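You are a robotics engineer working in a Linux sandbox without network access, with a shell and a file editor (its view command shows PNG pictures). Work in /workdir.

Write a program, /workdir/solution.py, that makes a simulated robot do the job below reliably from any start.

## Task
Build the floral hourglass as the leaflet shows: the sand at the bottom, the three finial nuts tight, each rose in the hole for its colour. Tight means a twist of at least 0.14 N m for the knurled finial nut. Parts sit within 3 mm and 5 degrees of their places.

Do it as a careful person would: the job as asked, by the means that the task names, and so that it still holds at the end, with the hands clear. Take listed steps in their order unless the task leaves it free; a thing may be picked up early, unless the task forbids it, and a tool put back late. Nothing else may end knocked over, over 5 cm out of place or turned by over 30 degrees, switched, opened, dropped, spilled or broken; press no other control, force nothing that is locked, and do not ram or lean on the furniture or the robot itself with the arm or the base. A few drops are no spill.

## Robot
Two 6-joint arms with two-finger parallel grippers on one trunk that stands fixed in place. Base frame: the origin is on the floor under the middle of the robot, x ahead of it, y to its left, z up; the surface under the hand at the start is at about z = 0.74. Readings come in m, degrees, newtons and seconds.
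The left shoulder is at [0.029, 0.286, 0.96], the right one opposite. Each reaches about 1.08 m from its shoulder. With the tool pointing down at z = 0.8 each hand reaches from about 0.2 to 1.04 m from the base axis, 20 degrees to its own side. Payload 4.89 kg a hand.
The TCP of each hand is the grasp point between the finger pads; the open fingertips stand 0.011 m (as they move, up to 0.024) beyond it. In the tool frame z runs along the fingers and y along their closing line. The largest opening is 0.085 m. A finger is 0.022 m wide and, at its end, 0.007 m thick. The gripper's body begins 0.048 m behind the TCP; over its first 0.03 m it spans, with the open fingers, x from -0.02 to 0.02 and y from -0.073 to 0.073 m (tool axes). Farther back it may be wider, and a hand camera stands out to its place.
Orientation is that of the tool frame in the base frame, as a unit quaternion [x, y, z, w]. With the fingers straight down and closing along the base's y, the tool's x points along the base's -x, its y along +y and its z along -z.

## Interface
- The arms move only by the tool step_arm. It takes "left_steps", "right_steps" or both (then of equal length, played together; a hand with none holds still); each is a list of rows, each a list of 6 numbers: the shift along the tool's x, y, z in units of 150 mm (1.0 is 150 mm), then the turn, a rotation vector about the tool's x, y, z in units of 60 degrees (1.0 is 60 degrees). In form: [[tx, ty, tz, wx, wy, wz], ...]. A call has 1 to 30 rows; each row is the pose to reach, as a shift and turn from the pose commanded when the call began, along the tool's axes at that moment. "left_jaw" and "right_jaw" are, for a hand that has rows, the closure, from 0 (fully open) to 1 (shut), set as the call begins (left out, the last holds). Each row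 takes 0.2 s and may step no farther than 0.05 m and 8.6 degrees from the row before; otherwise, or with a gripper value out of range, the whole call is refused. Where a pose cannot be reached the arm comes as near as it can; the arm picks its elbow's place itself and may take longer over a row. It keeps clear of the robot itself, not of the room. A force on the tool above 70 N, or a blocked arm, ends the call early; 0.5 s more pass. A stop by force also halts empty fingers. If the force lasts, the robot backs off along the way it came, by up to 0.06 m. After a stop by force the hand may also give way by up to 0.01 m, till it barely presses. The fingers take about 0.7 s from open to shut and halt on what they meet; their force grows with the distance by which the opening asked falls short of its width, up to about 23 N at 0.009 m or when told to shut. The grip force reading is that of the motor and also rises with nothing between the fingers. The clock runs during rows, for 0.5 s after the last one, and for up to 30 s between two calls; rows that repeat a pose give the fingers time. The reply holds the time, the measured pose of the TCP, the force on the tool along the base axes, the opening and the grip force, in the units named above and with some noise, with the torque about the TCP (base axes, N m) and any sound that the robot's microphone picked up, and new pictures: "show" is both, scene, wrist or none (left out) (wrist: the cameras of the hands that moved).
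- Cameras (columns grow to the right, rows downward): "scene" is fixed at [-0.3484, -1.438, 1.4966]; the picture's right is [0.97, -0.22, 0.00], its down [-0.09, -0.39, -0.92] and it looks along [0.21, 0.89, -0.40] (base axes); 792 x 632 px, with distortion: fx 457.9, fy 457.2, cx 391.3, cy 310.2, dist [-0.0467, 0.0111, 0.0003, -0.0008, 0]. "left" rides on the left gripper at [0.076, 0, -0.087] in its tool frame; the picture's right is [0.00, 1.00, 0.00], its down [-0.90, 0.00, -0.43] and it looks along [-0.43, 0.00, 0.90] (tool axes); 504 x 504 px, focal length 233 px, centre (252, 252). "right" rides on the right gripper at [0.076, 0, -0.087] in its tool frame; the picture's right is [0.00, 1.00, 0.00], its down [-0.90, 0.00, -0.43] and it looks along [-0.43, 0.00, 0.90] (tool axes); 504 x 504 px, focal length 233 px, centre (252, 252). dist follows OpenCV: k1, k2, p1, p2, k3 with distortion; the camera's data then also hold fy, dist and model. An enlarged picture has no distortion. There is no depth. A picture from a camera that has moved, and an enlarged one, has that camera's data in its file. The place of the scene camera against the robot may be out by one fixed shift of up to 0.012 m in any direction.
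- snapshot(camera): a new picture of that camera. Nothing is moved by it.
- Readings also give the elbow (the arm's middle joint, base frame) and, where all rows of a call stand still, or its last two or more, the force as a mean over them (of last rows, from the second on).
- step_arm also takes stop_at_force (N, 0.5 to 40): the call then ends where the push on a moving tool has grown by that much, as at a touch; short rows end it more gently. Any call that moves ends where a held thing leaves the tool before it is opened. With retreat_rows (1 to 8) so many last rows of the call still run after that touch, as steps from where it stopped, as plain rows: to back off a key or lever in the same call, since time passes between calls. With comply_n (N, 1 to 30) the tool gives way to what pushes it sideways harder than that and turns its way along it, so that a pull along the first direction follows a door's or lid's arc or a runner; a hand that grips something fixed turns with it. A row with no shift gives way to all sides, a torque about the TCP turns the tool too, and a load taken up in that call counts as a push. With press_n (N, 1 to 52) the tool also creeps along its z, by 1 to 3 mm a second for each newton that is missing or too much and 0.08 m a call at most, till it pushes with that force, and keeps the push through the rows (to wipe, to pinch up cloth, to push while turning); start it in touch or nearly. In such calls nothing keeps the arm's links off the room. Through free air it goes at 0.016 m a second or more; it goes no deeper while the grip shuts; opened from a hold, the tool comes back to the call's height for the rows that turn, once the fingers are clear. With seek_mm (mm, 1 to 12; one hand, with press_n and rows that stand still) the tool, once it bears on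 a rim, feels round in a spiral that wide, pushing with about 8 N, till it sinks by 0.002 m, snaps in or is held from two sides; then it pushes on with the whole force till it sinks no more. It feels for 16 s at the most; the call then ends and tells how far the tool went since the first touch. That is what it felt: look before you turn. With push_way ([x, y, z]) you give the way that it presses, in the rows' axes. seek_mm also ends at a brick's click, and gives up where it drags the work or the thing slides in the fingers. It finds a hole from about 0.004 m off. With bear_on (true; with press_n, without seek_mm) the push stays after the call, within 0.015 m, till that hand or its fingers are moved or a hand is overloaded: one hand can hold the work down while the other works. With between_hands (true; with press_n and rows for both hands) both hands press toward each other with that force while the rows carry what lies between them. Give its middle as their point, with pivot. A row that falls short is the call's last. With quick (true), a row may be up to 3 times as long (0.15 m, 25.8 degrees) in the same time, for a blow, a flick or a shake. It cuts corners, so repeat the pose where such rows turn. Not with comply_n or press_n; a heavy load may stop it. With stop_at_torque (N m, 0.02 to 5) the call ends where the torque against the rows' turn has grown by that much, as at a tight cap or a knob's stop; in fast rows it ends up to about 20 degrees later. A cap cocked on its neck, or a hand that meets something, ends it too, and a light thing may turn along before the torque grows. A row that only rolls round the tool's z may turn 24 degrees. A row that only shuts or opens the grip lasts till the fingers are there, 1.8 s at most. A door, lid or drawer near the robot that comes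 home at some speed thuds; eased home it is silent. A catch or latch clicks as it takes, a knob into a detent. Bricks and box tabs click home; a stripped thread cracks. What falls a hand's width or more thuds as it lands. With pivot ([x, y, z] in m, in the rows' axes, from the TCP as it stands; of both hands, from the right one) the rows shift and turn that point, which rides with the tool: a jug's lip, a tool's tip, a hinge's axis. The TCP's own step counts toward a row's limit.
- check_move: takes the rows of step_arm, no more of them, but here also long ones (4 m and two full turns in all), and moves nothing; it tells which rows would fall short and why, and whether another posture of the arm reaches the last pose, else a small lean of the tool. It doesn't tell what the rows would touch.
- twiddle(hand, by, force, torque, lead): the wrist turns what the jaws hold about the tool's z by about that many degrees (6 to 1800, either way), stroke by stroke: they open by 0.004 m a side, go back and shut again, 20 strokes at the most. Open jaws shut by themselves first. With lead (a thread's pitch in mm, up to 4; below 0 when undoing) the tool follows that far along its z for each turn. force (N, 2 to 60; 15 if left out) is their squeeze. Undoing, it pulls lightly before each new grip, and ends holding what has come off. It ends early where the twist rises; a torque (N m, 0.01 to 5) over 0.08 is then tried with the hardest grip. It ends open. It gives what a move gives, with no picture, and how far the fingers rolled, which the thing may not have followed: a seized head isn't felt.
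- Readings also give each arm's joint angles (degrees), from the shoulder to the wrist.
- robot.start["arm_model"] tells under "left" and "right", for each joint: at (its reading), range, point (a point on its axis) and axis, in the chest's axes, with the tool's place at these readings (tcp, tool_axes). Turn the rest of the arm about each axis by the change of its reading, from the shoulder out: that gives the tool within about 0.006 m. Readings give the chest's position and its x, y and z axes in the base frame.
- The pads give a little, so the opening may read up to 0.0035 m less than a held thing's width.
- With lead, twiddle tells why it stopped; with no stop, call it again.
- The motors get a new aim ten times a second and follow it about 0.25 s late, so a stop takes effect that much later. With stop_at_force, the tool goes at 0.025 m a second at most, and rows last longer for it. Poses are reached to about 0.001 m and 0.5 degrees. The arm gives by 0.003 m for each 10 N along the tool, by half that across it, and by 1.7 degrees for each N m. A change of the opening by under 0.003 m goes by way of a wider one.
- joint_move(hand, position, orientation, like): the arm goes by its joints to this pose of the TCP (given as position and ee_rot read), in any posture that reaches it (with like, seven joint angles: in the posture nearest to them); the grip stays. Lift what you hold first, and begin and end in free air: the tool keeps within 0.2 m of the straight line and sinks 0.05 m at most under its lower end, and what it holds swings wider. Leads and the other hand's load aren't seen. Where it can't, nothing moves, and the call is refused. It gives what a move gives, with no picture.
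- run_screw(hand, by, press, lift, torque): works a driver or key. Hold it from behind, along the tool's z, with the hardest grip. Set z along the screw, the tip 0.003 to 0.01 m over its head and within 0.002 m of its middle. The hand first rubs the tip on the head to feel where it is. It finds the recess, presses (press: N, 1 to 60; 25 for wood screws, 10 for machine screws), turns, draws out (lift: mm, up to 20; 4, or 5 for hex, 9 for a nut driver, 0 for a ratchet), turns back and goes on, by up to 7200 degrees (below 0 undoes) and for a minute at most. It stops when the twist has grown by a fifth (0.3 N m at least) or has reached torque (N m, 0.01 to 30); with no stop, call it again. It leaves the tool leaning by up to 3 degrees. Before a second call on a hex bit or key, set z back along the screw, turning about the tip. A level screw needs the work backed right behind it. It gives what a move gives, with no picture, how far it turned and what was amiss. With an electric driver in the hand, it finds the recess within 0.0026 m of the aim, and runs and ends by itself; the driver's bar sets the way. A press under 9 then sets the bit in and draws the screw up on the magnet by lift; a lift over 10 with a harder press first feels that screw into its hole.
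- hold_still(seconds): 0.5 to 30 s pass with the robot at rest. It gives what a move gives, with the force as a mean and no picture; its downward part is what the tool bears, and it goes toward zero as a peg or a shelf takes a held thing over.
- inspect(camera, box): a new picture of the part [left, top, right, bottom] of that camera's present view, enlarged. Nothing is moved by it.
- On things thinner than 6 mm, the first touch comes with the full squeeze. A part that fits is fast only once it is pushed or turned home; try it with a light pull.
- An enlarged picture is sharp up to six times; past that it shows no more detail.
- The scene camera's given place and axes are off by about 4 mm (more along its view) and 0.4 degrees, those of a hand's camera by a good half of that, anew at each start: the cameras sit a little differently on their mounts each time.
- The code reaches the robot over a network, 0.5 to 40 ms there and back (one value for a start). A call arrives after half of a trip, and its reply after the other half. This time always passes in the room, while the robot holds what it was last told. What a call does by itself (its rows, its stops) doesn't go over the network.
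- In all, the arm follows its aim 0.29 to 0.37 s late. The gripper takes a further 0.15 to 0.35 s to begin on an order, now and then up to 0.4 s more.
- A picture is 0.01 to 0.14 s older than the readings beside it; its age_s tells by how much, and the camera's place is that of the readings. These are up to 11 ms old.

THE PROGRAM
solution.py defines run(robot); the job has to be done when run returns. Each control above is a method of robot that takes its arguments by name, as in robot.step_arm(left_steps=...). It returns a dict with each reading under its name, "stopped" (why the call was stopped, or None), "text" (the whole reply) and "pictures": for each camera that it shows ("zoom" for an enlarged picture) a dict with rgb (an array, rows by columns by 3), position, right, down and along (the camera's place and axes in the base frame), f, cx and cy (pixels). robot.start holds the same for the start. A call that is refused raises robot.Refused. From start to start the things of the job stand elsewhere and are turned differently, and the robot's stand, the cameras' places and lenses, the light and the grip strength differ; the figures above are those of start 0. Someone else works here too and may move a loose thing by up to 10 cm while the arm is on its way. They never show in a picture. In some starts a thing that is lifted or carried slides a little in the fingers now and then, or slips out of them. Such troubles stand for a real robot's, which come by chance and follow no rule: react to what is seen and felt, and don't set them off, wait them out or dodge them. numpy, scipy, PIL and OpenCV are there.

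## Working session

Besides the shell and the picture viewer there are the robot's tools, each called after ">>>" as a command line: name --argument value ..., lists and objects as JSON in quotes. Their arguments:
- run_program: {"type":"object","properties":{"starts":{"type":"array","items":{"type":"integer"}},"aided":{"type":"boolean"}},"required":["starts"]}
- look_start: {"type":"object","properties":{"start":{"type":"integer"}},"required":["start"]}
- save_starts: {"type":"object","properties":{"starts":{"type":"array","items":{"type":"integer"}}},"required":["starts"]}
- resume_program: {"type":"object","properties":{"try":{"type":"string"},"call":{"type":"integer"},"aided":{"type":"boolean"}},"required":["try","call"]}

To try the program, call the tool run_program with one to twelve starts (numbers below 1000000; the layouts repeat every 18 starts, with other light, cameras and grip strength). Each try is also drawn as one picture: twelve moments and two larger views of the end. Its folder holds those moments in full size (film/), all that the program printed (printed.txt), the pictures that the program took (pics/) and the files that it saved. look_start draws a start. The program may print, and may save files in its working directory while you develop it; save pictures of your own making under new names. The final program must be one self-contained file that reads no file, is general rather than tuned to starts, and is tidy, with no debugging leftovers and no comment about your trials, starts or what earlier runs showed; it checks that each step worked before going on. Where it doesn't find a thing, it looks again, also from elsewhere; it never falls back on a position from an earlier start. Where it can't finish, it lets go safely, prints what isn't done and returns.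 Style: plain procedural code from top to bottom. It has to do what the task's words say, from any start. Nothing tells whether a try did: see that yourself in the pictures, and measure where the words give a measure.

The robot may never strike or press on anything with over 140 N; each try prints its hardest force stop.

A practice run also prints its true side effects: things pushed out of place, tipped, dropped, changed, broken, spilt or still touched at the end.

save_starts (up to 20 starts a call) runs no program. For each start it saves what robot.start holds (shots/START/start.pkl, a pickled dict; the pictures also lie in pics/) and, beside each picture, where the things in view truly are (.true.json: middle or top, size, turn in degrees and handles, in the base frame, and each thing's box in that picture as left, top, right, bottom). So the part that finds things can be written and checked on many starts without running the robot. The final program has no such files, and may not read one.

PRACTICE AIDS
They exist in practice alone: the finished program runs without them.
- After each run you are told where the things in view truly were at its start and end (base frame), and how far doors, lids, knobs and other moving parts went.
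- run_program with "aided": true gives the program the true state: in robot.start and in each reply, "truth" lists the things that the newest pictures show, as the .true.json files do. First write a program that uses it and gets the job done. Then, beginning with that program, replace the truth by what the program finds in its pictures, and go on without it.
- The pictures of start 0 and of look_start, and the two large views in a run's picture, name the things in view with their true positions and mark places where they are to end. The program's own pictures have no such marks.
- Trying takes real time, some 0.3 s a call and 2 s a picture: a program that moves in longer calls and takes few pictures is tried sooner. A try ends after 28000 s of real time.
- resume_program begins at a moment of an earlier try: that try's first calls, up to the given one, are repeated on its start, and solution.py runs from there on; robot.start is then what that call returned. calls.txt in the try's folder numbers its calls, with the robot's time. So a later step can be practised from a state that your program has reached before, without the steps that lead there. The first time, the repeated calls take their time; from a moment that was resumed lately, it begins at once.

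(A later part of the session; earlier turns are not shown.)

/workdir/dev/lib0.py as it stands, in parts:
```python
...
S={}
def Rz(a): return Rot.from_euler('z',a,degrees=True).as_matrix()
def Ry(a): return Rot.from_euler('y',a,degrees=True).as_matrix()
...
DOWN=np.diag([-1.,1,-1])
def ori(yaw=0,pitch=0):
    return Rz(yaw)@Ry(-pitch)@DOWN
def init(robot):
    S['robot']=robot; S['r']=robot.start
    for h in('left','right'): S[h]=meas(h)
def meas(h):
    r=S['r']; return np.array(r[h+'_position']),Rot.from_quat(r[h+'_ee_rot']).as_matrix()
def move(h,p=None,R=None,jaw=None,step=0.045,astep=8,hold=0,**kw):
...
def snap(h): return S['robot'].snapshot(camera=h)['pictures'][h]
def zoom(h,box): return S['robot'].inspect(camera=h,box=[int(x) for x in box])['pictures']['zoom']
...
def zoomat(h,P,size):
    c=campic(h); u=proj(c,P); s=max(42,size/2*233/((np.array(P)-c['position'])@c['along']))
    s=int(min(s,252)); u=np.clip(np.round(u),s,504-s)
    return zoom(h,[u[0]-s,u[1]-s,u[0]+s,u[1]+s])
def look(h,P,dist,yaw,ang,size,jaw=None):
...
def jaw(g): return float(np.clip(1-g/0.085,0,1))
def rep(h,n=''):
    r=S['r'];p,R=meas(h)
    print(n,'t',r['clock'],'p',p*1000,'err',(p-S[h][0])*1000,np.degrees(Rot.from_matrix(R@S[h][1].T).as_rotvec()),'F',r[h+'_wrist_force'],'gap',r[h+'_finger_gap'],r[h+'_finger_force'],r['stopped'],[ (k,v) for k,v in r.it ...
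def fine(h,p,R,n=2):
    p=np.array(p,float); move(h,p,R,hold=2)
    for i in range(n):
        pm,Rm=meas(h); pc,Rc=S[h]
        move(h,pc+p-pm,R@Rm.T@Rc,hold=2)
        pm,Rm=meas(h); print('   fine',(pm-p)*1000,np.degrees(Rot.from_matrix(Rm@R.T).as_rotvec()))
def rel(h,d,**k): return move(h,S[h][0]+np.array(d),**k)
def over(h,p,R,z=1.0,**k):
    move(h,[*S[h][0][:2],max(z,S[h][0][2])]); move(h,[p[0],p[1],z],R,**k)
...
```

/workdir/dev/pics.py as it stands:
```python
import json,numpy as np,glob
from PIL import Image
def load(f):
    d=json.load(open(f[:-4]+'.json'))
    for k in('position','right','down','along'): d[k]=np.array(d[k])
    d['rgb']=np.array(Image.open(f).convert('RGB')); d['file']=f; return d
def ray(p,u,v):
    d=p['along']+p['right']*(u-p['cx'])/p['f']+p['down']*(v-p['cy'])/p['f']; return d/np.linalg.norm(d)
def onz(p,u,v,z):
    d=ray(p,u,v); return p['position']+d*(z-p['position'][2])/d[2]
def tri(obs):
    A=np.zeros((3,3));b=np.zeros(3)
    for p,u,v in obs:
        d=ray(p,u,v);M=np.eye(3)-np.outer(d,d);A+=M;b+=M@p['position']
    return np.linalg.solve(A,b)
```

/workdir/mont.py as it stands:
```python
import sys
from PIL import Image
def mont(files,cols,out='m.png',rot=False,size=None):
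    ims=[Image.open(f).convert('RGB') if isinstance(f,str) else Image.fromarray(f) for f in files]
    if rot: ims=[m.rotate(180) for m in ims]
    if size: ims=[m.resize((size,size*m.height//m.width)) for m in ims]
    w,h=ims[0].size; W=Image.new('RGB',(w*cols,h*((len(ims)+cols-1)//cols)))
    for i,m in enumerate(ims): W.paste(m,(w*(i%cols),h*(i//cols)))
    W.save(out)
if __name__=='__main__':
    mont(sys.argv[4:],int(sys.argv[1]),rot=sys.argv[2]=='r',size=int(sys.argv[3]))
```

View /workdir/m.png

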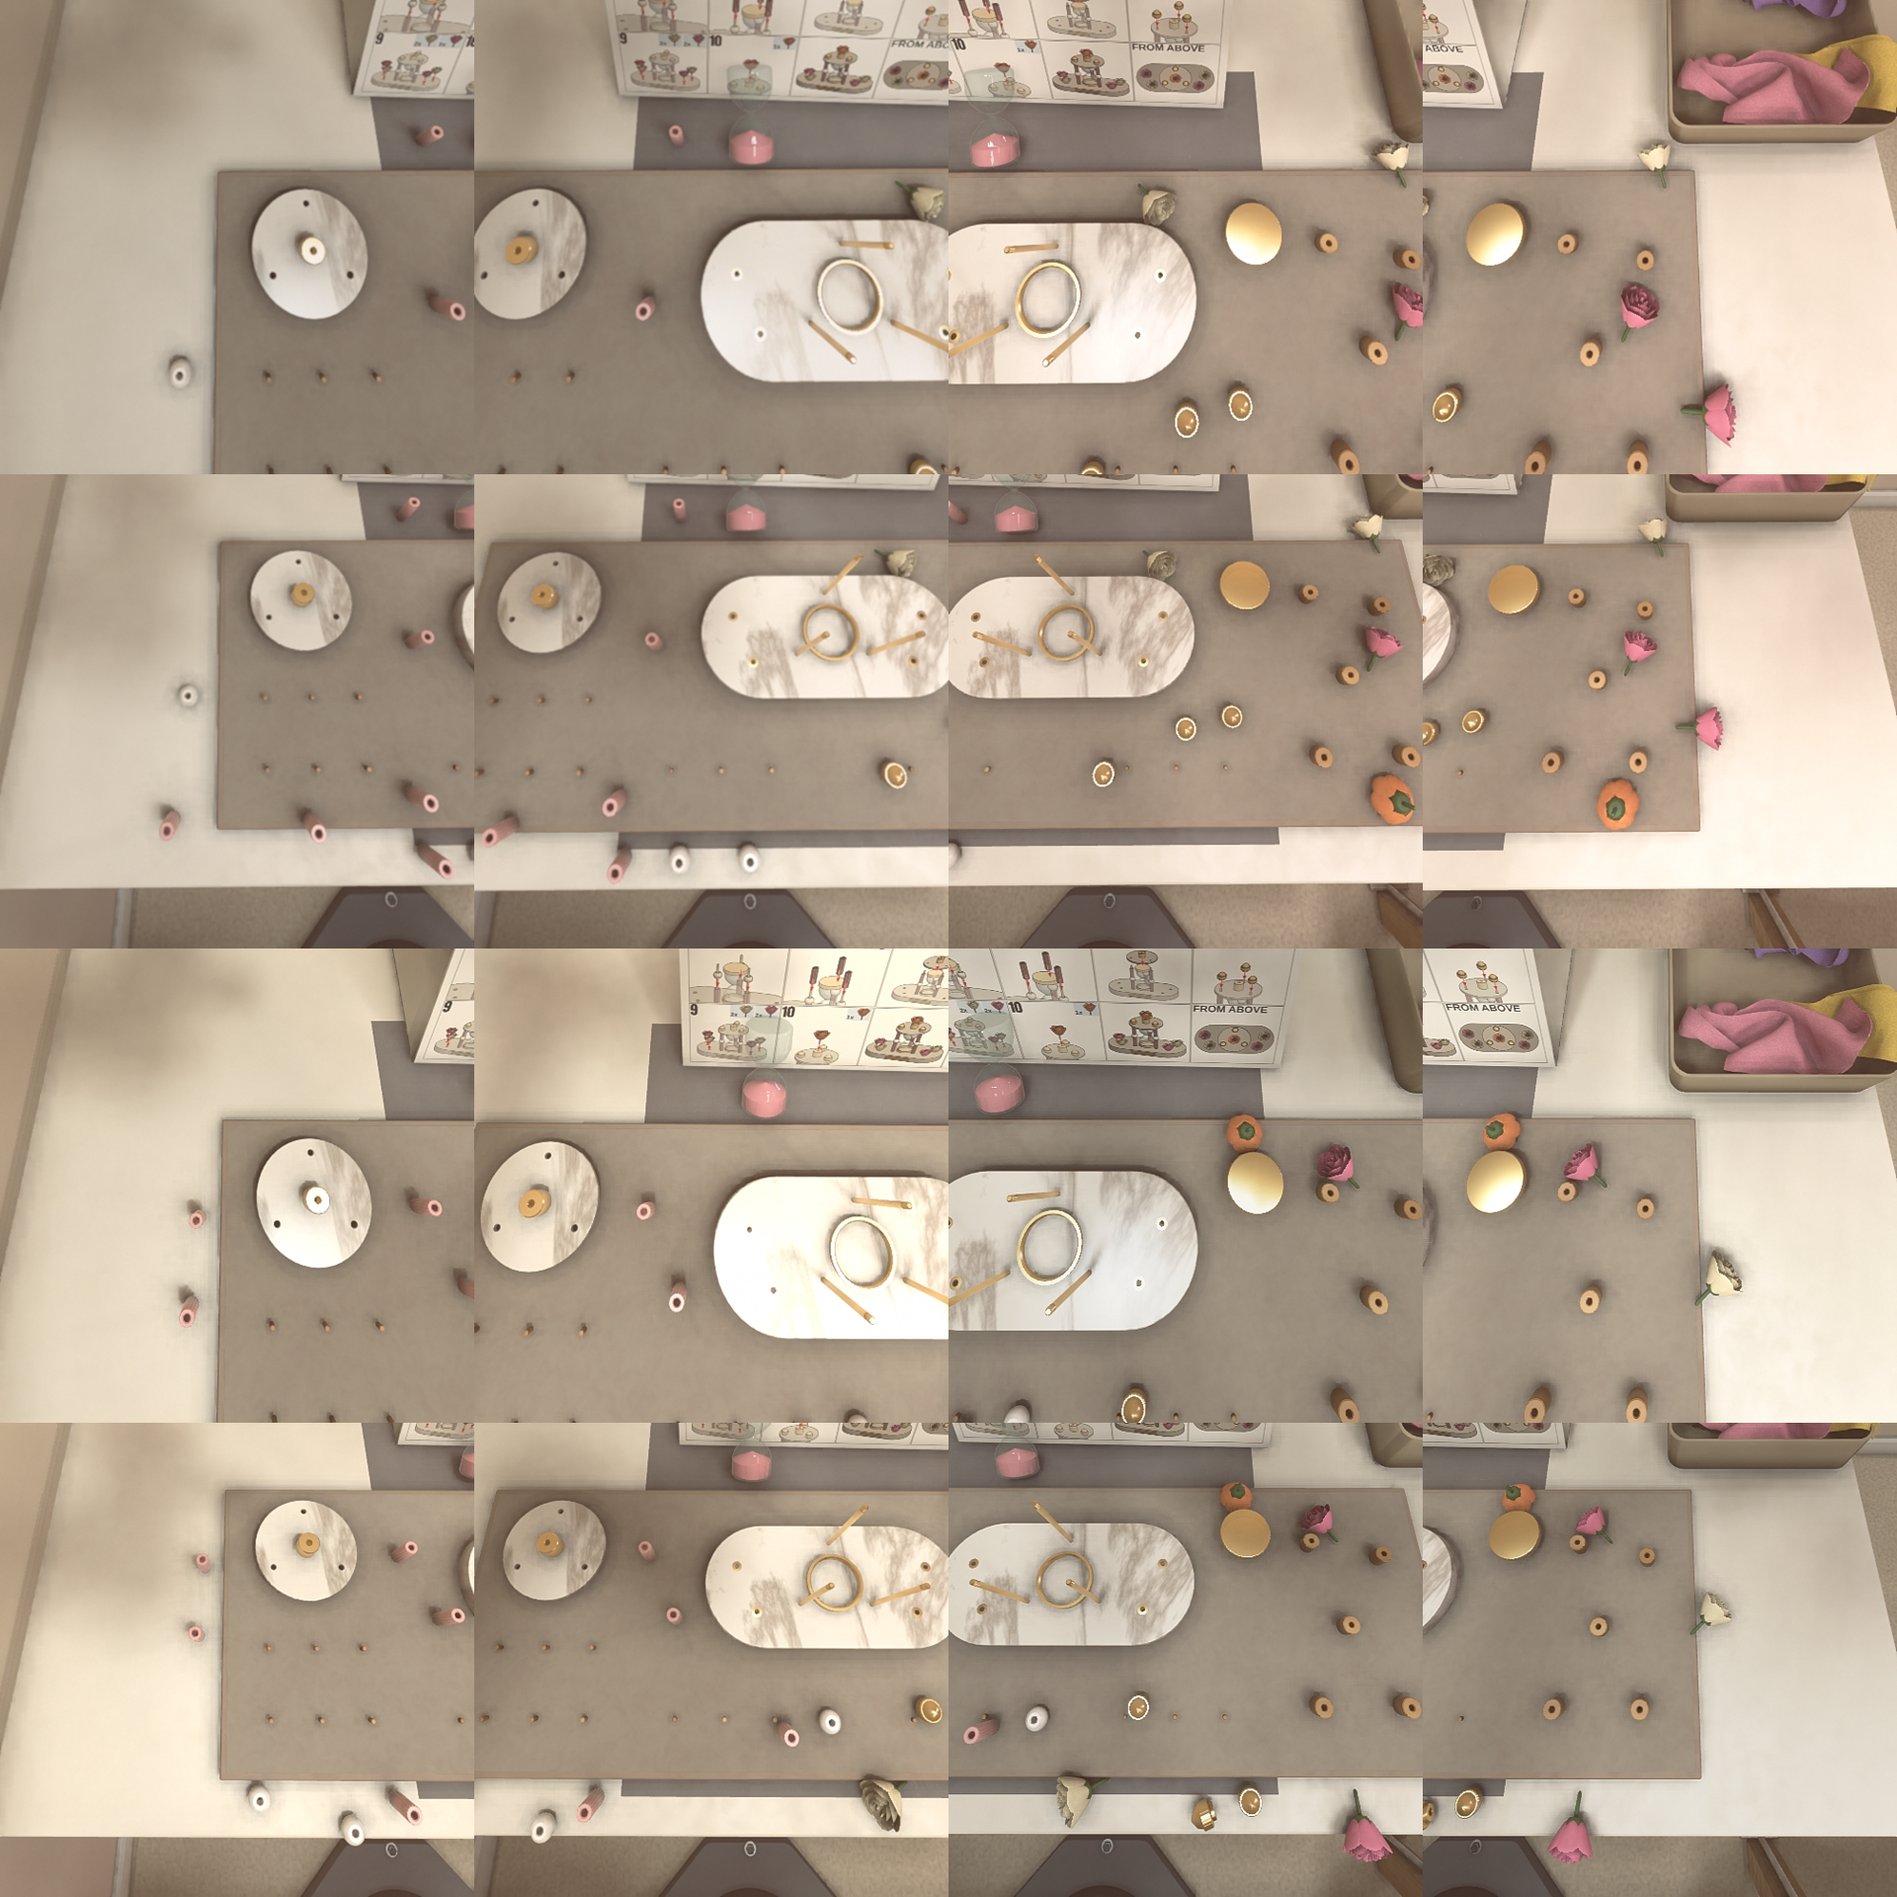

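View /workdir/runs/007_start27/film.png

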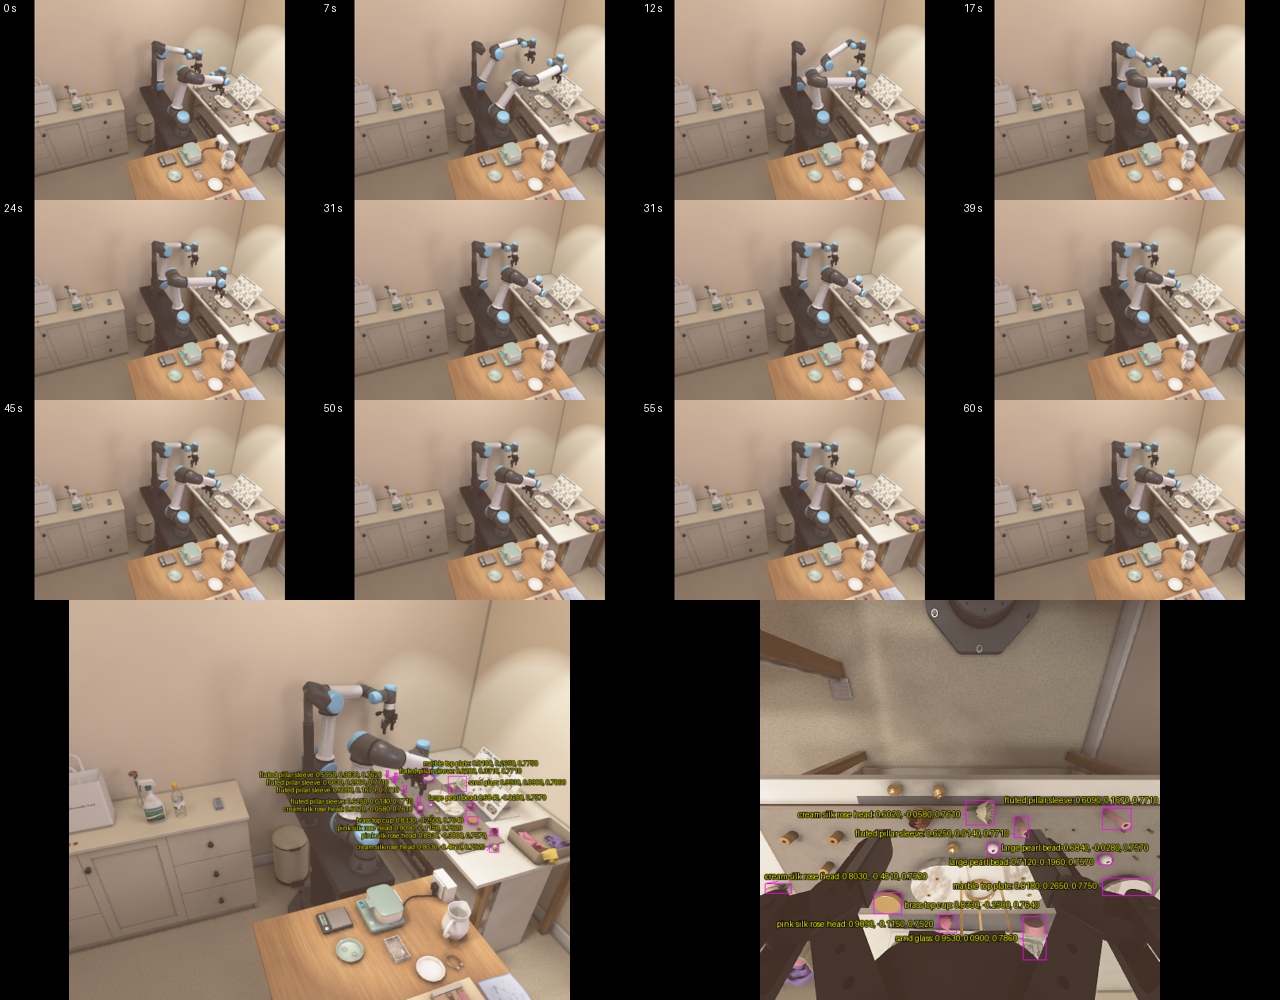

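```bash
cd /workdir; cat >> dev/lib0.py <<'E'
_log=open('log.txt','w'); _print=print
def print(*a): _print(*a,file=_log,flush=True)
E
cat dev/lib0.py > solution.py; cat >> solution.py <<'E'
B=np.array([0.678,-0.05,0.773])
def txt(): print('  TEXT',[l for l in S['r']['text'].split('\n') if not l.startswith(('left','right_p','right_e','right_j','right_f','chest','clock','right j'))])
def run(robot):
    init(robot); t0=time.time()
    h='right'; rod=B+Rz(120)@[0.044,0,0]
    def obs(P,s): zoomat('left',P,s)
    over(h,[0.509,-0.088],DOWN,0.96,jaw=jaw(0.04)); fine(h,[0.509,-0.088,0.80],DOWN,1); rel(h,[0,0,-0.0235],hold=2); rep(h)
    move(h,jaw=1); rep(h,'grip')
    over(h,rod,ori(60),0.96); fine(h,[*rod[:2],0.893+0.0275+0.003],ori(60)); obs(rod+[0,0,0.12],0.1)
    rel(h,[0,0,-0.01],stop_at_force=3); rep(h,'down'); obs(rod+[0,0,0.12],0.1)
    for i in range(4):
        S['r']=robot.twiddle(hand=h,by=[180,1800,1800,360][i],torque=0.18,lead=0.8); rep(h,'tw'); txt(); obs(rod+[0,0,0.12],0.1); print('real',time.time()-t0)
    S[h]=meas(h)
    over(h,[0.55,-0.21],DOWN,0.98)
    hole=B+[-0.028,-0.082,0]
    look('left',hole+[0,0,0.02],0.3,-35,62,0.1)
    a=Rz(64)@[np.sin(np.radians(65)),0,np.cos(np.radians(65))]; c=np.array([0.532,-0.211,0.760]); g=c+0.012*a
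    R=ori(64,-25); p=g-R[:,2]*0.012
    over(h,p,R,0.96,jaw=jaw(0.06)); move(h,p-R[:,2]*0.04); move(h,p,stop_at_force=4); rep(h,'at rose'); snap(h)
    move(h,jaw=1); rep(h,'grip'); zoom(h,[168,160,336,328])
    rel(h,[0,0,0.08]); obs(S[h][0],0.1)
    Q=Rz(0)@Rz(64)@Ry(-65)@Rz(-64); R2=Q@R; tip=R.T@(c-0.0245*a-p)
    p2=hole-R2@tip
    move(h,p2+[0,0,0.03],R2); fine(h,p2+[0,0,0.004],R2); obs(hole+[0,0,0.02],0.1); zoom(h,[168,160,336,328])
    rel(h,[0,0,-0.022],stop_at_force=2.5); rep(h,'down'); txt(); obs(hole+[0,0,0.02],0.1)
    move(h,hold=4,press_n=4,seek_mm=3,push_way=[float(x) for x in R2.T@[0,0,-1]]); rep(h,'seek'); txt(); S[h]=meas(h); obs(hole+[0,0,0.02],0.1)
    move(h,jaw=jaw(0.055)); rel(h,-0.05*R2[:,2]); obs(hole+[0,0,0.02],0.1); print(S['robot'].inspect(camera=h,box=[210,210,294,294])['truth'])
    print('real',time.time()-t0)
    look('left',B+[-0.1,-0.15,0.2],0.4,-90,85,0.1)
    for g_ in (0.085,0.04,0.0):
        move(h,B+[-0.1,-0.15,0.15],DOWN,jaw=jaw(g_),hold=5); rep(h); obs(B+[-0.1,-0.15,0.22],0.25)
    for g_ in (0.0,0.04,0.085):
        move(h,B+[-0.1,-0.15,0.15],ori(90),jaw=jaw(g_),hold=5); rep(h); obs(B+[-0.1,-0.15,0.22],0.25)
E
```

```text
(no output)
```

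>>> resume_program --try "runs/006_start12" --call 213 --aided true

```text
start 12: the program ran to its end; ended at 576 s after 66 calls; force stops 0; side effects: none; picture: runs/008_start12/film.png
truly, at the start (base frame, m): sand glass middle [0.708, 0.157, 0.801], turned -167.0 degrees; brass top cup middle [0.733, -0.25, 0.764], turned -90.0 degrees; fluted pillar sleeve middle [0.602, 0.403, 0.762], turned 164.0 degrees; fluted pillar sleeve middle [0.603, 0.126, 0.771], turned 30.0 degrees; large pearl bead middle [0.789, 0.147, 0.757], turned -103.0 degrees; fluted pillar sleeve middle [0.469, 0.289, 0.762], turned 87.0 degrees; fluted pillar sleeve middle [0.52, -0.04, 0.771], turned 49.0 degrees; large pearl bead middle [0.483, 0.214, 0.748], turned 99.0 degrees; fluted pillar sleeve middle [0.673, 0.377, 0.762], turned -154.0 degrees; fluted pillar sleeve middle [0.641, 0.145, 0.771], turned 147.0 degrees; large pearl bead middle [0.599, 0.314, 0.757], turned -169.0 degrees; marble top plate middle [0.718, 0.265, 0.775], turned -90.0 degrees; pink silk rose head middle [0.532, -0.21, 0.76], turned -19.0 degrees; cream silk rose head middle [0.779, -0.392, 0.76], turned 117.0 degrees; pink silk rose head middle [0.691, -0.387, 0.76], turned 71.0 degrees; cream silk rose head middle [0.82, -0.135, 0.751], turned -162.0 degrees
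truly, at the end (base frame, m): sand glass middle [0.678, -0.049, 0.825], turned -167.0 degrees; brass top cup middle [0.679, -0.05, 0.875], turned -135.0 degrees; fluted pillar sleeve middle [0.722, -0.05, 0.795], turned 8.0 degrees; large pearl bead middle [0.718, -0.141, 0.783], turned -39.0 degrees; fluted pillar sleeve middle [0.656, -0.012, 0.857], turned 27.0 degrees; fluted pillar sleeve middle [0.656, -0.089, 0.795], turned 122.0 degrees; large pearl bead middle [0.656, -0.012, 0.826], turned 43.0 degrees; fluted pillar sleeve middle [0.656, -0.088, 0.84], turned -102.0 degrees; fluted pillar sleeve middle [0.656, -0.012, 0.795], turned 110.0 degrees; marble top plate middle [0.678, -0.05, 0.894], turned -90.0 degrees; pink silk rose head middle [0.649, -0.135, 0.777], turned -3.0 degrees; cream silk rose head middle [0.779, -0.392, 0.76], turned 117.0 degrees; pink silk rose head middle [0.691, -0.387, 0.76], turned 71.0 degrees; cream silk rose head middle [0.82, -0.135, 0.751], turned -162.0 degrees; orange silk rose head middle [0.619, -0.472, 0.751], turned 125.0 degrees; knurled finial nut middle [0.656, -0.012, 0.897], turned -114.0 degrees
```

```bash
cd /workdir; P=$(ls -d runs/* | tail -1); cat $P/log.txt | sed 's/the force on the tool changed.*got//' | grep -v fine | cut -c1-520; python3 mont.py 7 r 280 $(ls $P/pics/*.png | tail -n 23)
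```

```text
 t 338.2 p [508.3 -87.9 775.8] err [ 0.   0.3 -0.3] [ 0.   -0.23  0.23] F [-0.2, 0.3, 0.3] gap 0.0399 0.0 None []
grip t 339.7 p [508.3 -87.9 775.8] err [ 0.   0.3 -0.3] [ 0.   -0.23  0.23] F [0.4, 0.2, -0.5] gap 0.0218 32.3 None []
STOP stopped in row 1 (right hand): 
down t 348.7 p [656.  -12.6 917.4] err [0. 0. 0.] [0. 0. 0.] F [1.8, 0.8, -8.5] gap 0.0211 32.9 stopped in row 1 (right hand):  []
tw t 357.5 p [656.4 -12.  919.8] err [0.4 0.6 2.4] [  0.27  -0.47 179.64] F [0.1, -0.8, 0.1] gap 0.032 0.1 None [('fingers rolled', 180.0), ('strokes', 2)]
  TEXT ['right_wrist_force: [0.1, -0.8, 0.1]', 'right_mean force: [-0.2, -0.03, -1.98]', 'right_wrist_torque: [-0.02, 0.0, -0.02]', 'fingers rolled: 180.0', 'strokes: 2']
real 85.98746824264526
tw t 420.2 p [656.2 -12.4 918.7] err [0.2 0.2 1.3] [  0.46  -0.52 170.05] F [-0.4, -0.9, -0.7] gap 0.0324 0.0 None [('fingers rolled', 910.0), ('strokes', 6)]
  TEXT ['right_wrist_force: [-0.4, -0.9, -0.7]', 'right_mean force: [-0.03, 0.05, -0.02]', 'right_wrist_torque: [-0.01, -0.05, 0.0]', 'fingers rolled: 910.0', 'strokes: 6']
real 307.43664836883545
tw t 482.9 p [656.3 -11.9 918.1] err [0.3 0.7 0.7] [ -0.59  -0.74 170.31] F [-0.2, -0.1, -0.7] gap 0.0318 0.1 None [('fingers rolled', 900.0), ('strokes', 6)]
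  TEXT ['right_wrist_force: [-0.2, -0.1, -0.7]', 'right_mean force: [0.05, -0.14, -0.06]', 'right_wrist_torque: [-0.03, 0.03, -0.04]', 'fingers rolled: 900.0', 'strokes: 6']
real 580.3759503364563
tw t 517.5 p [656.1 -12.2 917.8] err [0.1 0.4 0.4] [  0.14  -0.01 -16.21] F [0.1, -0.7, 0.6] gap 0.0318 0.1 the twist at the wrist rose to the torque asked for [('fingers rolled', 180.0), ('strokes', 4)]
  TEXT ['right_wrist_force: [0.1, -0.7, 0.6]', 'right_mean force: [0.08, 0.07, -0.08]', 'right_wrist_torque: [-0.02, 0.0, -0.01]', 'fingers rolled: 180.0', 'strokes: 4', 'stopped: the twist at the wrist rose to the torque asked for']
real 700.2782161235809
at rose t 531.4 p [ 537.9 -194.2  775.4] err [-1.09  2.47 -0.55] [-0.01 -0.11 -0.18] F [0.5, 0.1, 0.3] gap 0.0603 0.1 None []
grip t 533.6 p [ 537.9 -194.3  775.3] err [-1.09  2.37 -0.65] [-0.01 -0.11 -0.18] F [-0.1, -0.1, 0.7] gap 0.0397 33.0 None []
STOP stopped in row 1 (right hand): 
down t 542.3 p [ 646.5 -139.   818.8] err [0. 0. 0.] [0. 0. 0.] F [0.7, 0.4, 1.4] gap 0.0397 33.1 stopped in row 1 (right hand):  []
  TEXT ['right_wrist_force: [0.7, 0.4, 1.4]', 'right_wrist_torque: [0.04, -0.02, 0.03]', "stopped in row 1 (right hand): "]
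STOP stopped in row 5 (right hand): it sank and bears again, or is held from two sides; the commanded pose is now the measured one
seek t 550.6 p [ 648.1 -140.4  799.4] err [0. 0. 0.] [0. 0. 0.] F [0.4, 0.4, 0.6] gap 0.0397 33.0 stopped in row 5 (right hand): it sank and bears again, or is held from two sides; the commanded pose is now the measured one [('the right tool went since the first touch', [0.0018, -0.0013, -0.0195])]
  TEXT ['right_wrist_force: [0.4, 0.4, 0.6]', 'right_mean force: [0.05, -0.04, 2.59]', 'right_wrist_torque: [-0.04, -0.01, 0.01]', 'the right tool went since the first touch: [0.0018, -0.0013, -0.0195]', 'stopped in row 5 (right hand): it sank and bears again, or is held from two sides; the commanded pose is now the measured one']
[{'name': 'sand glass', 'centre': [0.678, -0.049, 0.825], 'size': [0.05, 0.05, 0.104], 'yaw': -167.0, 'tilt': 0, 'foot_top_z': [0.773, 0.877]}, {'name': 'brass top cup', 'centre': [0.679, -0.05, 0.875], 'size': [0.058, 0.058, 0.01], 'yaw': -135.0, 'tilt': 0, 'foot_top_z': [0.87, 0.88]}, {'name': 'fluted pillar sleeve', 'centre': [0.722, -0.05, 0.857], 'size': [0.014, 0.014, 0.045], 'yaw': 158.0, 'tilt': 0, 'foot_top_z': [0.835, 0.88]}, {'name': 'fluted pillar sleeve', 'centre': [0.722, -0.05, 0.795], 'size': [0.014
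real 769.236563205719
 t 562.0 p [ 578.4 -200.3  923.4] err [ 0.4 -0.3  0.4] [-0.11 -0.23  0.23] F [-0.9, -0.1, 0.4] gap 0.0854 0.0 None []
 t 564.5 p [ 578.4 -200.3  923.5] err [ 0.4 -0.3  0.5] [-0.11 -0.23  0.  ] F [0.3, -1.2, 0.0] gap 0.0405 0.0 None []
 t 567.1 p [ 578.4 -200.3  923.5] err [ 0.4 -0.3  0.5] [-0.11 -0.23  0.  ] F [0.3, 0.5, -0.2] gap 0.0003 22.2 None []
 t 571.2 p [ 577.7 -199.2  922.9] err [-0.3  0.8 -0.1] [ 0.16 -0.    0.16] F [0.3, 0.4, 0.0] gap 0.0003 21.5 None []
 t 573.7 p [ 577.7 -199.2  923. ] err [-0.3  0.8  0. ] [ 0.16 -0.    0.16] F [-0.1, 0.1, 0.6] gap 0.04 0.1 None []
 t 576.2 p [ 577.7 -199.2  923. ] err [-0.3  0.8  0. ] [ 0.16 -0.    0.16] F [0.5, 0.4, 0.6] gap 0.0853 0.2 None []
```

View /workdir/m.png

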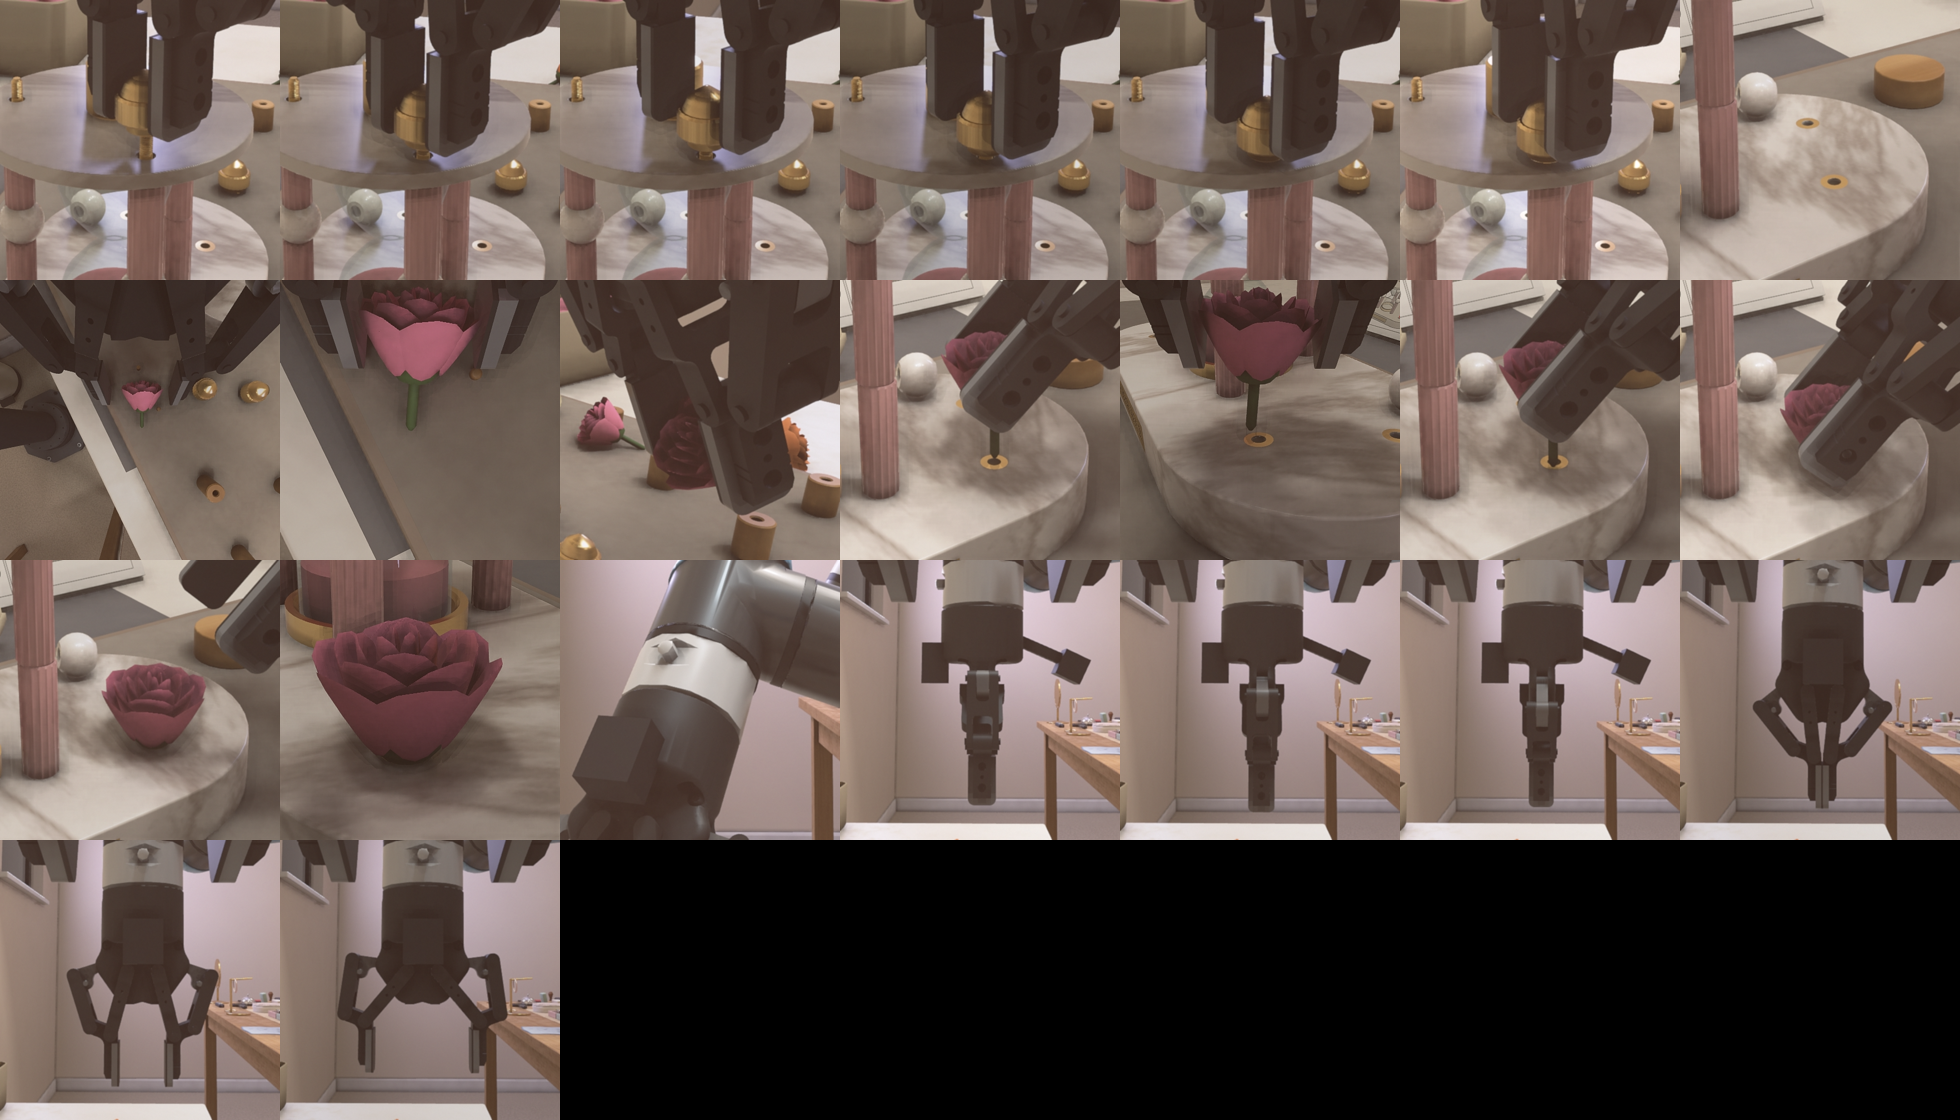

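```bash
cd /workdir; cat > /tmp/a.py <<'E'
import sys; sys.path[:0]=['/workdir/dev','/workdir']
from pics import *
import cv2
from mont import mont
F=sorted(glob.glob('runs/008_start12/pics/*zoom.png'))[-6:]
out=[]
for f in (F[2],F[3],F[4],F[5]):
    p=load(f); tcp=np.array([.578,-.1997,.9232]); k=3
    X,Z=np.meshgrid(np.arange(-80*k,100*k)/k,np.arange(-170*k,40*k)/k)
    P=tcp+np.stack([-X,0*X,-Z],-1)/1000; d=P-p['position']; z=d@p['along']
    im=cv2.remap(p['rgb'],np.float32(p['cx']-.5+p['f']*(d@p['right'])/z),np.float32(p['cy']-.5+p['f']*(d@p['down'])/z),1)
    im=np.uint8(255*(im/255)**0.6)
    for v in range(-160,100,20):
        cv2.line(im,((v+80)*k,0),((v+80)*k,999),(0,255,0),1); cv2.putText(im,str(v),((v+80)*k,12),0,.4,(0,0,255))
        cv2.line(im,(0,(v+170)*k),(999,(v+170)*k),(0,255,0),1); cv2.putText(im,str(v),(0,(v+170)*k),0,.4,(0,0,255))
    out.append(im)
mont(out,4,size=480)
E
python3 /tmp/a.py; grep -n twiddle runs/008_start12/calls.txt
cat dev/lib0.py > solution.py; cat >> solution.py <<'E'
B=np.array([0.678,-0.05,0.773])
def run(robot):
    init(robot); t0=time.time()
    h='right'; rod=B+Rz(120)@[0.044,0,0]
    def obs(P,s): zoomat('left',P,s)
    def rp(n): r=S['r']; print(n,r['clock'],round(time.time()-t0),np.array(r[h+'_position'])*1000,r[h+'_wrist_force'],r[h+'_wrist_torque'],r[h+'_finger_gap'],r[h+'_finger_force'],r[h+'_joint angles'][6],(r['stopped'] or '')[:70],r.get('heard'))
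    def roll(deg,step,jw=None,pre=0,**k):
        n=int(np.ceil(abs(deg)/step)); a={h+'_steps':[[0,0,0,0,0,0]]*pre+[[0,0,0,0,0,deg*(i+1)/n/60] for i in range(n)]}
        if jw is not None: a[h+'_jaw']=jw
        S['r']=robot.step_arm(**a,**k); rp('roll %d'%deg)
    over(h,[0.509,-0.088],DOWN,0.96,jaw=jaw(0.04)); fine(h,[0.509,-0.088,0.80],DOWN,1); rel(h,[0,0,-0.0235],hold=2)
    move(h,jaw=1); rp('grip')
    over(h,rod,ori(-130),0.96); fine(h,[*rod[:2],0.893+0.0275+0.003],ori(-130),1); rp('over')
    rel(h,[0,0,-0.008],step=0.0008,stop_at_force=2.5); rp('down'); obs(rod+[0,0,0.12],0.06)
    for i in range(9):
        roll(310,23.9,jaw(0.0185),stop_at_torque=0.08)
        if S['r']['stopped']: break
        try: roll(-310,70 if i<2 else 23.9,jaw(0.030),pre=3,quick=i<2)
        except robot.Refused as e: print(e); roll(-310,23.9,jaw(0.030),pre=3)
        roll(0,1,jaw(0.0185),pre=1)
    obs(rod+[0,0,0.12],0.06)
    roll(-60,23.9,jaw(0.030),pre=3); roll(0,1,1,pre=1)
    for tq in (0.1,0.15,0.2,0.3,0.5):
        roll(20,1,stop_at_torque=tq); roll(0,1,pre=3); print({k:v for k,v in S['r'].items() if 'mean' in k})
    obs(rod+[0,0,0.12],0.06)
E
```

```text
228:228 357.5 s twiddle
230:230 420.2 s twiddle
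232:232 482.9 s twiddle
234:234 517.5 s twiddle
```

View /workdir/m.png

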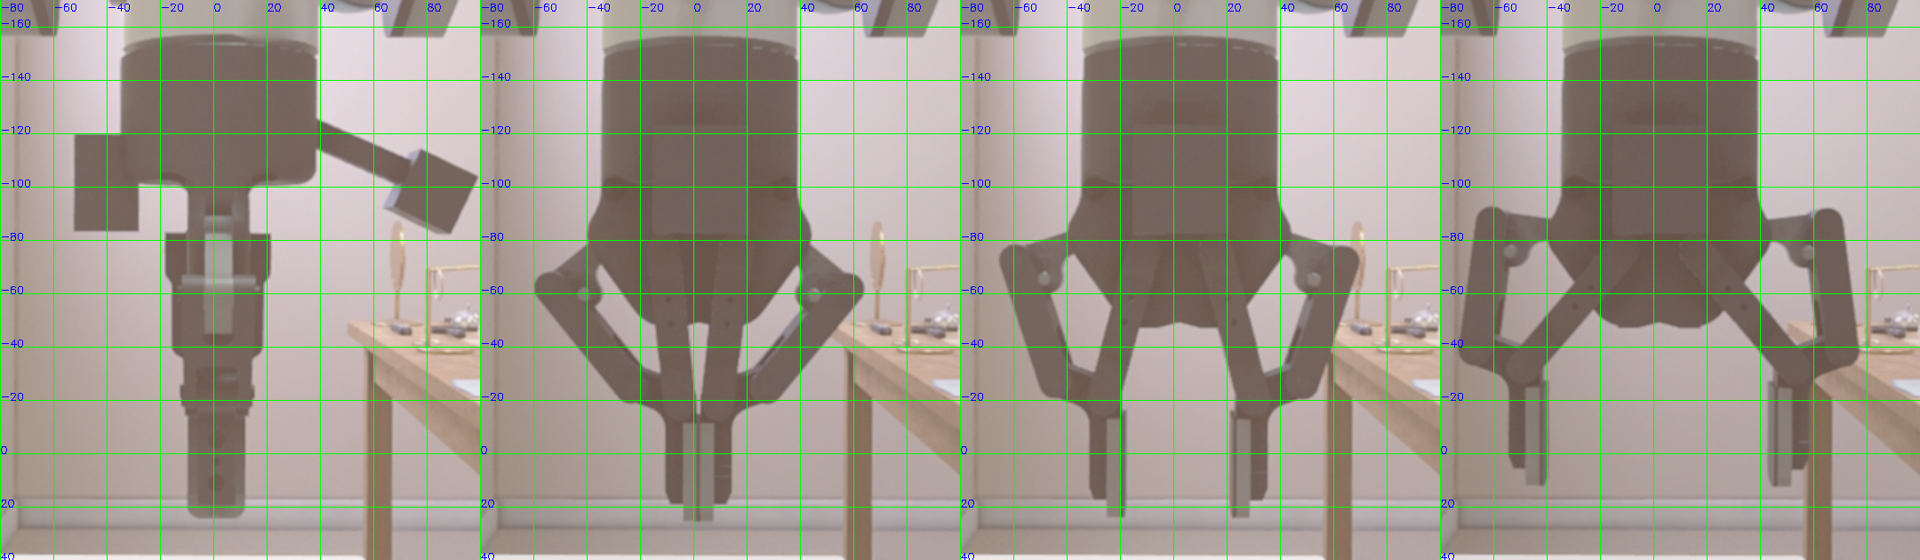

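>>> resume_program --try "runs/006_start12" --call 213 --aided true

```text
start 12: the program ran to its end; ended at 461 s after 55 calls; force stops 0; side effects: hg finial0 is still touched; picture: runs/009_start12/film.png
truly, at the start (base frame, m): sand glass middle [0.708, 0.157, 0.801], turned -167.0 degrees; brass top cup middle [0.733, -0.25, 0.764], turned -90.0 degrees; fluted pillar sleeve middle [0.602, 0.403, 0.762], turned 164.0 degrees; fluted pillar sleeve middle [0.603, 0.126, 0.771], turned 30.0 degrees; large pearl bead middle [0.789, 0.147, 0.757], turned -103.0 degrees; fluted pillar sleeve middle [0.469, 0.289, 0.762], turned 87.0 degrees; fluted pillar sleeve middle [0.52, -0.04, 0.771], turned 49.0 degrees; large pearl bead middle [0.483, 0.214, 0.748], turned 99.0 degrees; fluted pillar sleeve middle [0.673, 0.377, 0.762], turned -154.0 degrees; fluted pillar sleeve middle [0.641, 0.145, 0.771], turned 147.0 degrees; large pearl bead middle [0.599, 0.314, 0.757], turned -169.0 degrees; marble top plate middle [0.718, 0.265, 0.775], turned -90.0 degrees; pink silk rose head middle [0.532, -0.21, 0.76], turned -19.0 degrees; cream silk rose head middle [0.779, -0.392, 0.76], turned 117.0 degrees; pink silk rose head middle [0.691, -0.387, 0.76], turned 71.0 degrees; cream silk rose head middle [0.82, -0.135, 0.751], turned -162.0 degrees
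truly, at the end (base frame, m): sand glass middle [0.678, -0.049, 0.825], turned -167.0 degrees; fluted pillar sleeve middle [0.722, -0.051, 0.857], turned 158.0 degrees; fluted pillar sleeve middle [0.722, -0.05, 0.795], turned 8.0 degrees; large pearl bead middle [0.717, -0.141, 0.783], turned -39.0 degrees; fluted pillar sleeve middle [0.656, -0.012, 0.857], turned 27.0 degrees; fluted pillar sleeve middle [0.656, -0.089, 0.795], turned 122.0 degrees; large pearl bead middle [0.656, -0.012, 0.826], turned 43.0 degrees; fluted pillar sleeve middle [0.656, -0.088, 0.84], turned -102.0 degrees; fluted pillar sleeve middle [0.656, -0.012, 0.795], turned 110.0 degrees; large pearl bead middle [0.722, -0.05, 0.826], turned -175.0 degrees; marble top plate middle [0.679, -0.05, 0.894], turned -90.0 degrees; pink silk rose head middle [0.532, -0.21, 0.76], turned -19.0 degrees; cream silk rose head middle [0.779, -0.392, 0.76], turned 117.0 degrees; pink silk rose head middle [0.691, -0.387, 0.76], turned 71.0 degrees; cream silk rose head middle [0.82, -0.135, 0.751], turned -162.0 degrees; orange silk rose head middle [0.619, -0.472, 0.751], turned 125.0 degrees
```

```bash
cd /workdir; P=$(ls -d runs/* | tail -1); cat $P/log.txt | grep -v 'fine\|STOP' | cut -c1-220
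```

```text
grip 339.7 14 [507.3 -88.  775.9] [-0.6, -0.1, 0.2] [-0.02, -0.03, 0.03] 0.0217 33.1 22.6  None
over 348.1 31 [655.2 -11.3 923.1] [-0.2, 0.1, -0.7] [0.01, 0.0, -0.02] 0.0217 32.8 154.1  None
down 349.5 35 [655.1 -11.5 922.3] [0.4, -0.2, -0.4] [0.02, -0.01, 0.0] 0.0217 32.6 154.1 stopped in row 4 (right hand): the force on the tool changed by as muc None
roll 310 350.6 43 [656.1 -12.3 922. ] [-0.5, 0.0, -0.1] [0.0, -0.02, 0.0] 0.0217 11.9 175.4  None
row 4 steps farther than a row can; nothing moved
roll -310 354.7 51 [656.  -11.9 921.9] [-1.1, 1.1, -0.3] [0.03, 0.02, 0.0] 0.0299 0.1 -134.7  None
roll 0 355.8 55 [655.9 -11.9 921.9] [0.0, -0.6, 0.0] [-0.02, 0.0, 0.01] 0.0218 9.8 -134.8  None
roll 310 359.1 73 [656.  -12.3 921.5] [-0.5, 1.2, -0.9] [0.03, -0.01, -0.02] 0.0218 8.7 175.4  None
row 4 steps farther than a row can; nothing moved
roll -310 363.4 80 [656.  -13.2 922.3] [0.5, 0.9, 0.5] [-0.01, 0.02, 0.01] 0.0301 0.1 -134.6  None
roll 0 364.7 83 [656.  -12.4 922.3] [1.9, 2.7, -0.1] [0.0, 0.03, -0.01] 0.022 12.7 -134.7  None
roll 310 368.0 101 [656.1 -12.4 921.8] [1.1, 3.0, 0.6] [0.1, 0.03, 0.05] 0.022 12.5 175.3  None
roll -310 372.3 108 [655.8 -12.2 922.2] [-0.5, -0.2, -0.4] [-0.01, -0.01, -0.01] 0.0303 0.0 -134.7  None
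roll 0 373.6 112 [655.6 -12.1 922.2] [0.6, -0.1, 0.4] [0.0, 0.01, 0.04] 0.0221 10.1 -134.8  None
roll 310 376.9 129 [655.8 -12.6 921.7] [-0.7, 1.2, 0.1] [0.0, 0.0, 0.04] 0.0206 6.6 175.2  None
roll -310 381.2 137 [655.5 -13.3 921.7] [0.9, -0.7, -0.4] [0.04, 0.02, -0.02] 0.03 0.0 -134.7  None
roll 0 382.5 142 [655.8 -12.4 921.8] [1.6, 2.8, 0.0] [0.11, -0.06, 0.09] 0.0207 8.4 -134.8  None
roll 310 385.9 163 [656.3 -12.2 921.5] [3.7, 3.3, -0.9] [0.13, -0.02, 0.03] 0.0205 6.3 175.5  None
roll -310 390.4 173 [655.8 -12.5 922.2] [0.3, 0.1, 0.0] [-0.01, 0.02, 0.0] 0.0301 0.0 -134.6  None
roll 0 391.6 179 [655.9 -12.3 922.3] [1.1, 1.3, -0.5] [0.02, -0.03, 0.0] 0.0208 7.6 -134.7  None
roll 310 394.9 202 [655.9 -12.5 921.7] [3.6, 0.5, -0.4] [0.05, -0.06, -0.01] 0.0202 6.0 175.3  None
roll -310 399.2 211 [655.4 -12.9 922. ] [0.7, -0.5, -0.4] [-0.01, -0.05, -0.03] 0.0298 0.0 -134.4  None
roll 0 400.5 217 [655.7 -12.4 922.5] [1.5, 2.4, -0.6] [0.07, -0.01, 0.02] 0.0208 6.4 -134.5  None
roll 310 403.8 239 [656.  -12.5 922.2] [3.3, 0.2, 1.3] [0.0, -0.08, 0.03] 0.0202 5.0 175.5  None
roll -310 408.1 248 [656.  -12.6 922.8] [-0.5, -0.5, -0.2] [0.0, 0.01, 0.0] 0.0298 0.1 -134.6  None
roll 0 409.4 254 [655.9 -12.3 923.2] [0.2, -0.3, 1.2] [-0.01, -0.04, 0.0] 0.0188 0.9 -134.7  None
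roll 310 412.7 276 [656.  -13.1 922.7] [-1.2, 0.8, 2.7] [0.03, 0.07, 0.01] 0.0188 0.5 175.5  None
roll -310 417.0 282 [656.1 -12.6 922.1] [0.3, -0.3, 0.2] [0.0, 0.03, 0.02] 0.0304 0.1 -134.8  None
roll 0 418.4 286 [656.4 -12.4 924. ] [1.1, -0.5, 1.3] [0.0, -0.01, 0.01] 0.0159 18.5 -134.9 stopped in row 1 (right hand): the held thing left the tool; the comma None
roll 310 421.7 291 [656.2 -12.3 923.8] [0.1, 0.2, 0.3] [0.01, -0.02, 0.04] 0.0183 0.1 175.0  None
roll -310 426.0 296 [656.4 -12.9 924. ] [-0.1, 0.4, -0.3] [-0.01, 0.03, -0.02] 0.0294 0.1 -134.9  None
roll 0 427.5 297 [656.5 -12.9 923.8] [0.0, 0.2, -0.6] [-0.03, 0.02, -0.02] 0.0183 0.1 -135.0  None
roll -60 429.8 300 [656.4 -11.7 923.8] [-0.4, -1.0, -0.1] [0.02, 0.03, 0.02] 0.0295 0.1 -175.4  None
roll 0 431.3 304 [656.8 -11.7 932.4] [-1.7, -0.7, 17.0] [-0.05, 0.03, -0.03] 0.0 23.0 -175.4  None
roll 20 436.1 323 [657.1 -11.9 932.4] [0.3, -0.2, 16.0] [-0.04, 0.01, 0.03] 0.0 22.9 -155.4  None
roll 0 437.4 329 [657.1 -11.9 932.4] [0.1, -2.0, 15.7] [-0.03, 0.07, 0.05] 0.0 23.4 -155.3  None
{'left_mean force': [0.27, -0.04, 0.11], 'right_mean force': [-0.39, -1.16, 15.79]}
roll 20 442.1 349 [657.5 -12.1 932.1] [0.0, -2.4, 16.6] [-0.06, 0.06, 0.03] 0.0 23.3 -135.4  None
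roll 0 443.4 354 [657.5 -12.  932.1] [-0.4, -2.1, 18.0] [-0.07, 0.03, 0.01] 0.0 23.2 -135.4  None
{'left_mean force': [0.14, -0.03, 0.02], 'right_mean force': [-0.72, -2.15, 17.45]}
roll 20 448.1 373 [657.5 -12.2 932.2] [2.2, -3.3, 15.8] [-0.09, -0.05, 0.05] 0.0 22.7 -115.5  None
roll 0 449.4 379 [657.5 -12.2 932.2] [2.1, -4.2, 15.6] [-0.07, -0.05, 0.01] 0.0 22.8 -115.4  None
{'left_mean force': [0.01, 0.06, 0.1], 'right_mean force': [2.28, -3.5, 15.31]}
roll 20 454.1 401 [657.3 -12.5 932.1] [-1.1, -4.6, 16.7] [-0.11, 0.05, -0.03] 0.0 22.2 -95.4  None
roll 0 455.4 406 [657.4 -12.5 932.1] [-0.7, -4.2, 16.8] [-0.11, 0.05, 0.01] 0.0 22.7 -95.4  None
{'left_mean force': [0.07, -0.24, 0.0], 'right_mean force': [-0.74, -4.3, 17.95]}
roll 20 460.1 427 [657.  -12.4 932.1] [-0.1, -3.6, 17.6] [-0.07, 0.02, 0.01] 0.0 23.0 -75.3  None
roll 0 461.4 433 [657.  -12.4 932.1] [0.6, -3.3, 17.4] [-0.07, 0.03, -0.02] 0.0 23.1 -75.3  None
{'left_mean force': [0.02, 0.17, -0.01], 'right_mean force': [-0.36, -3.78, 17.98]}
```

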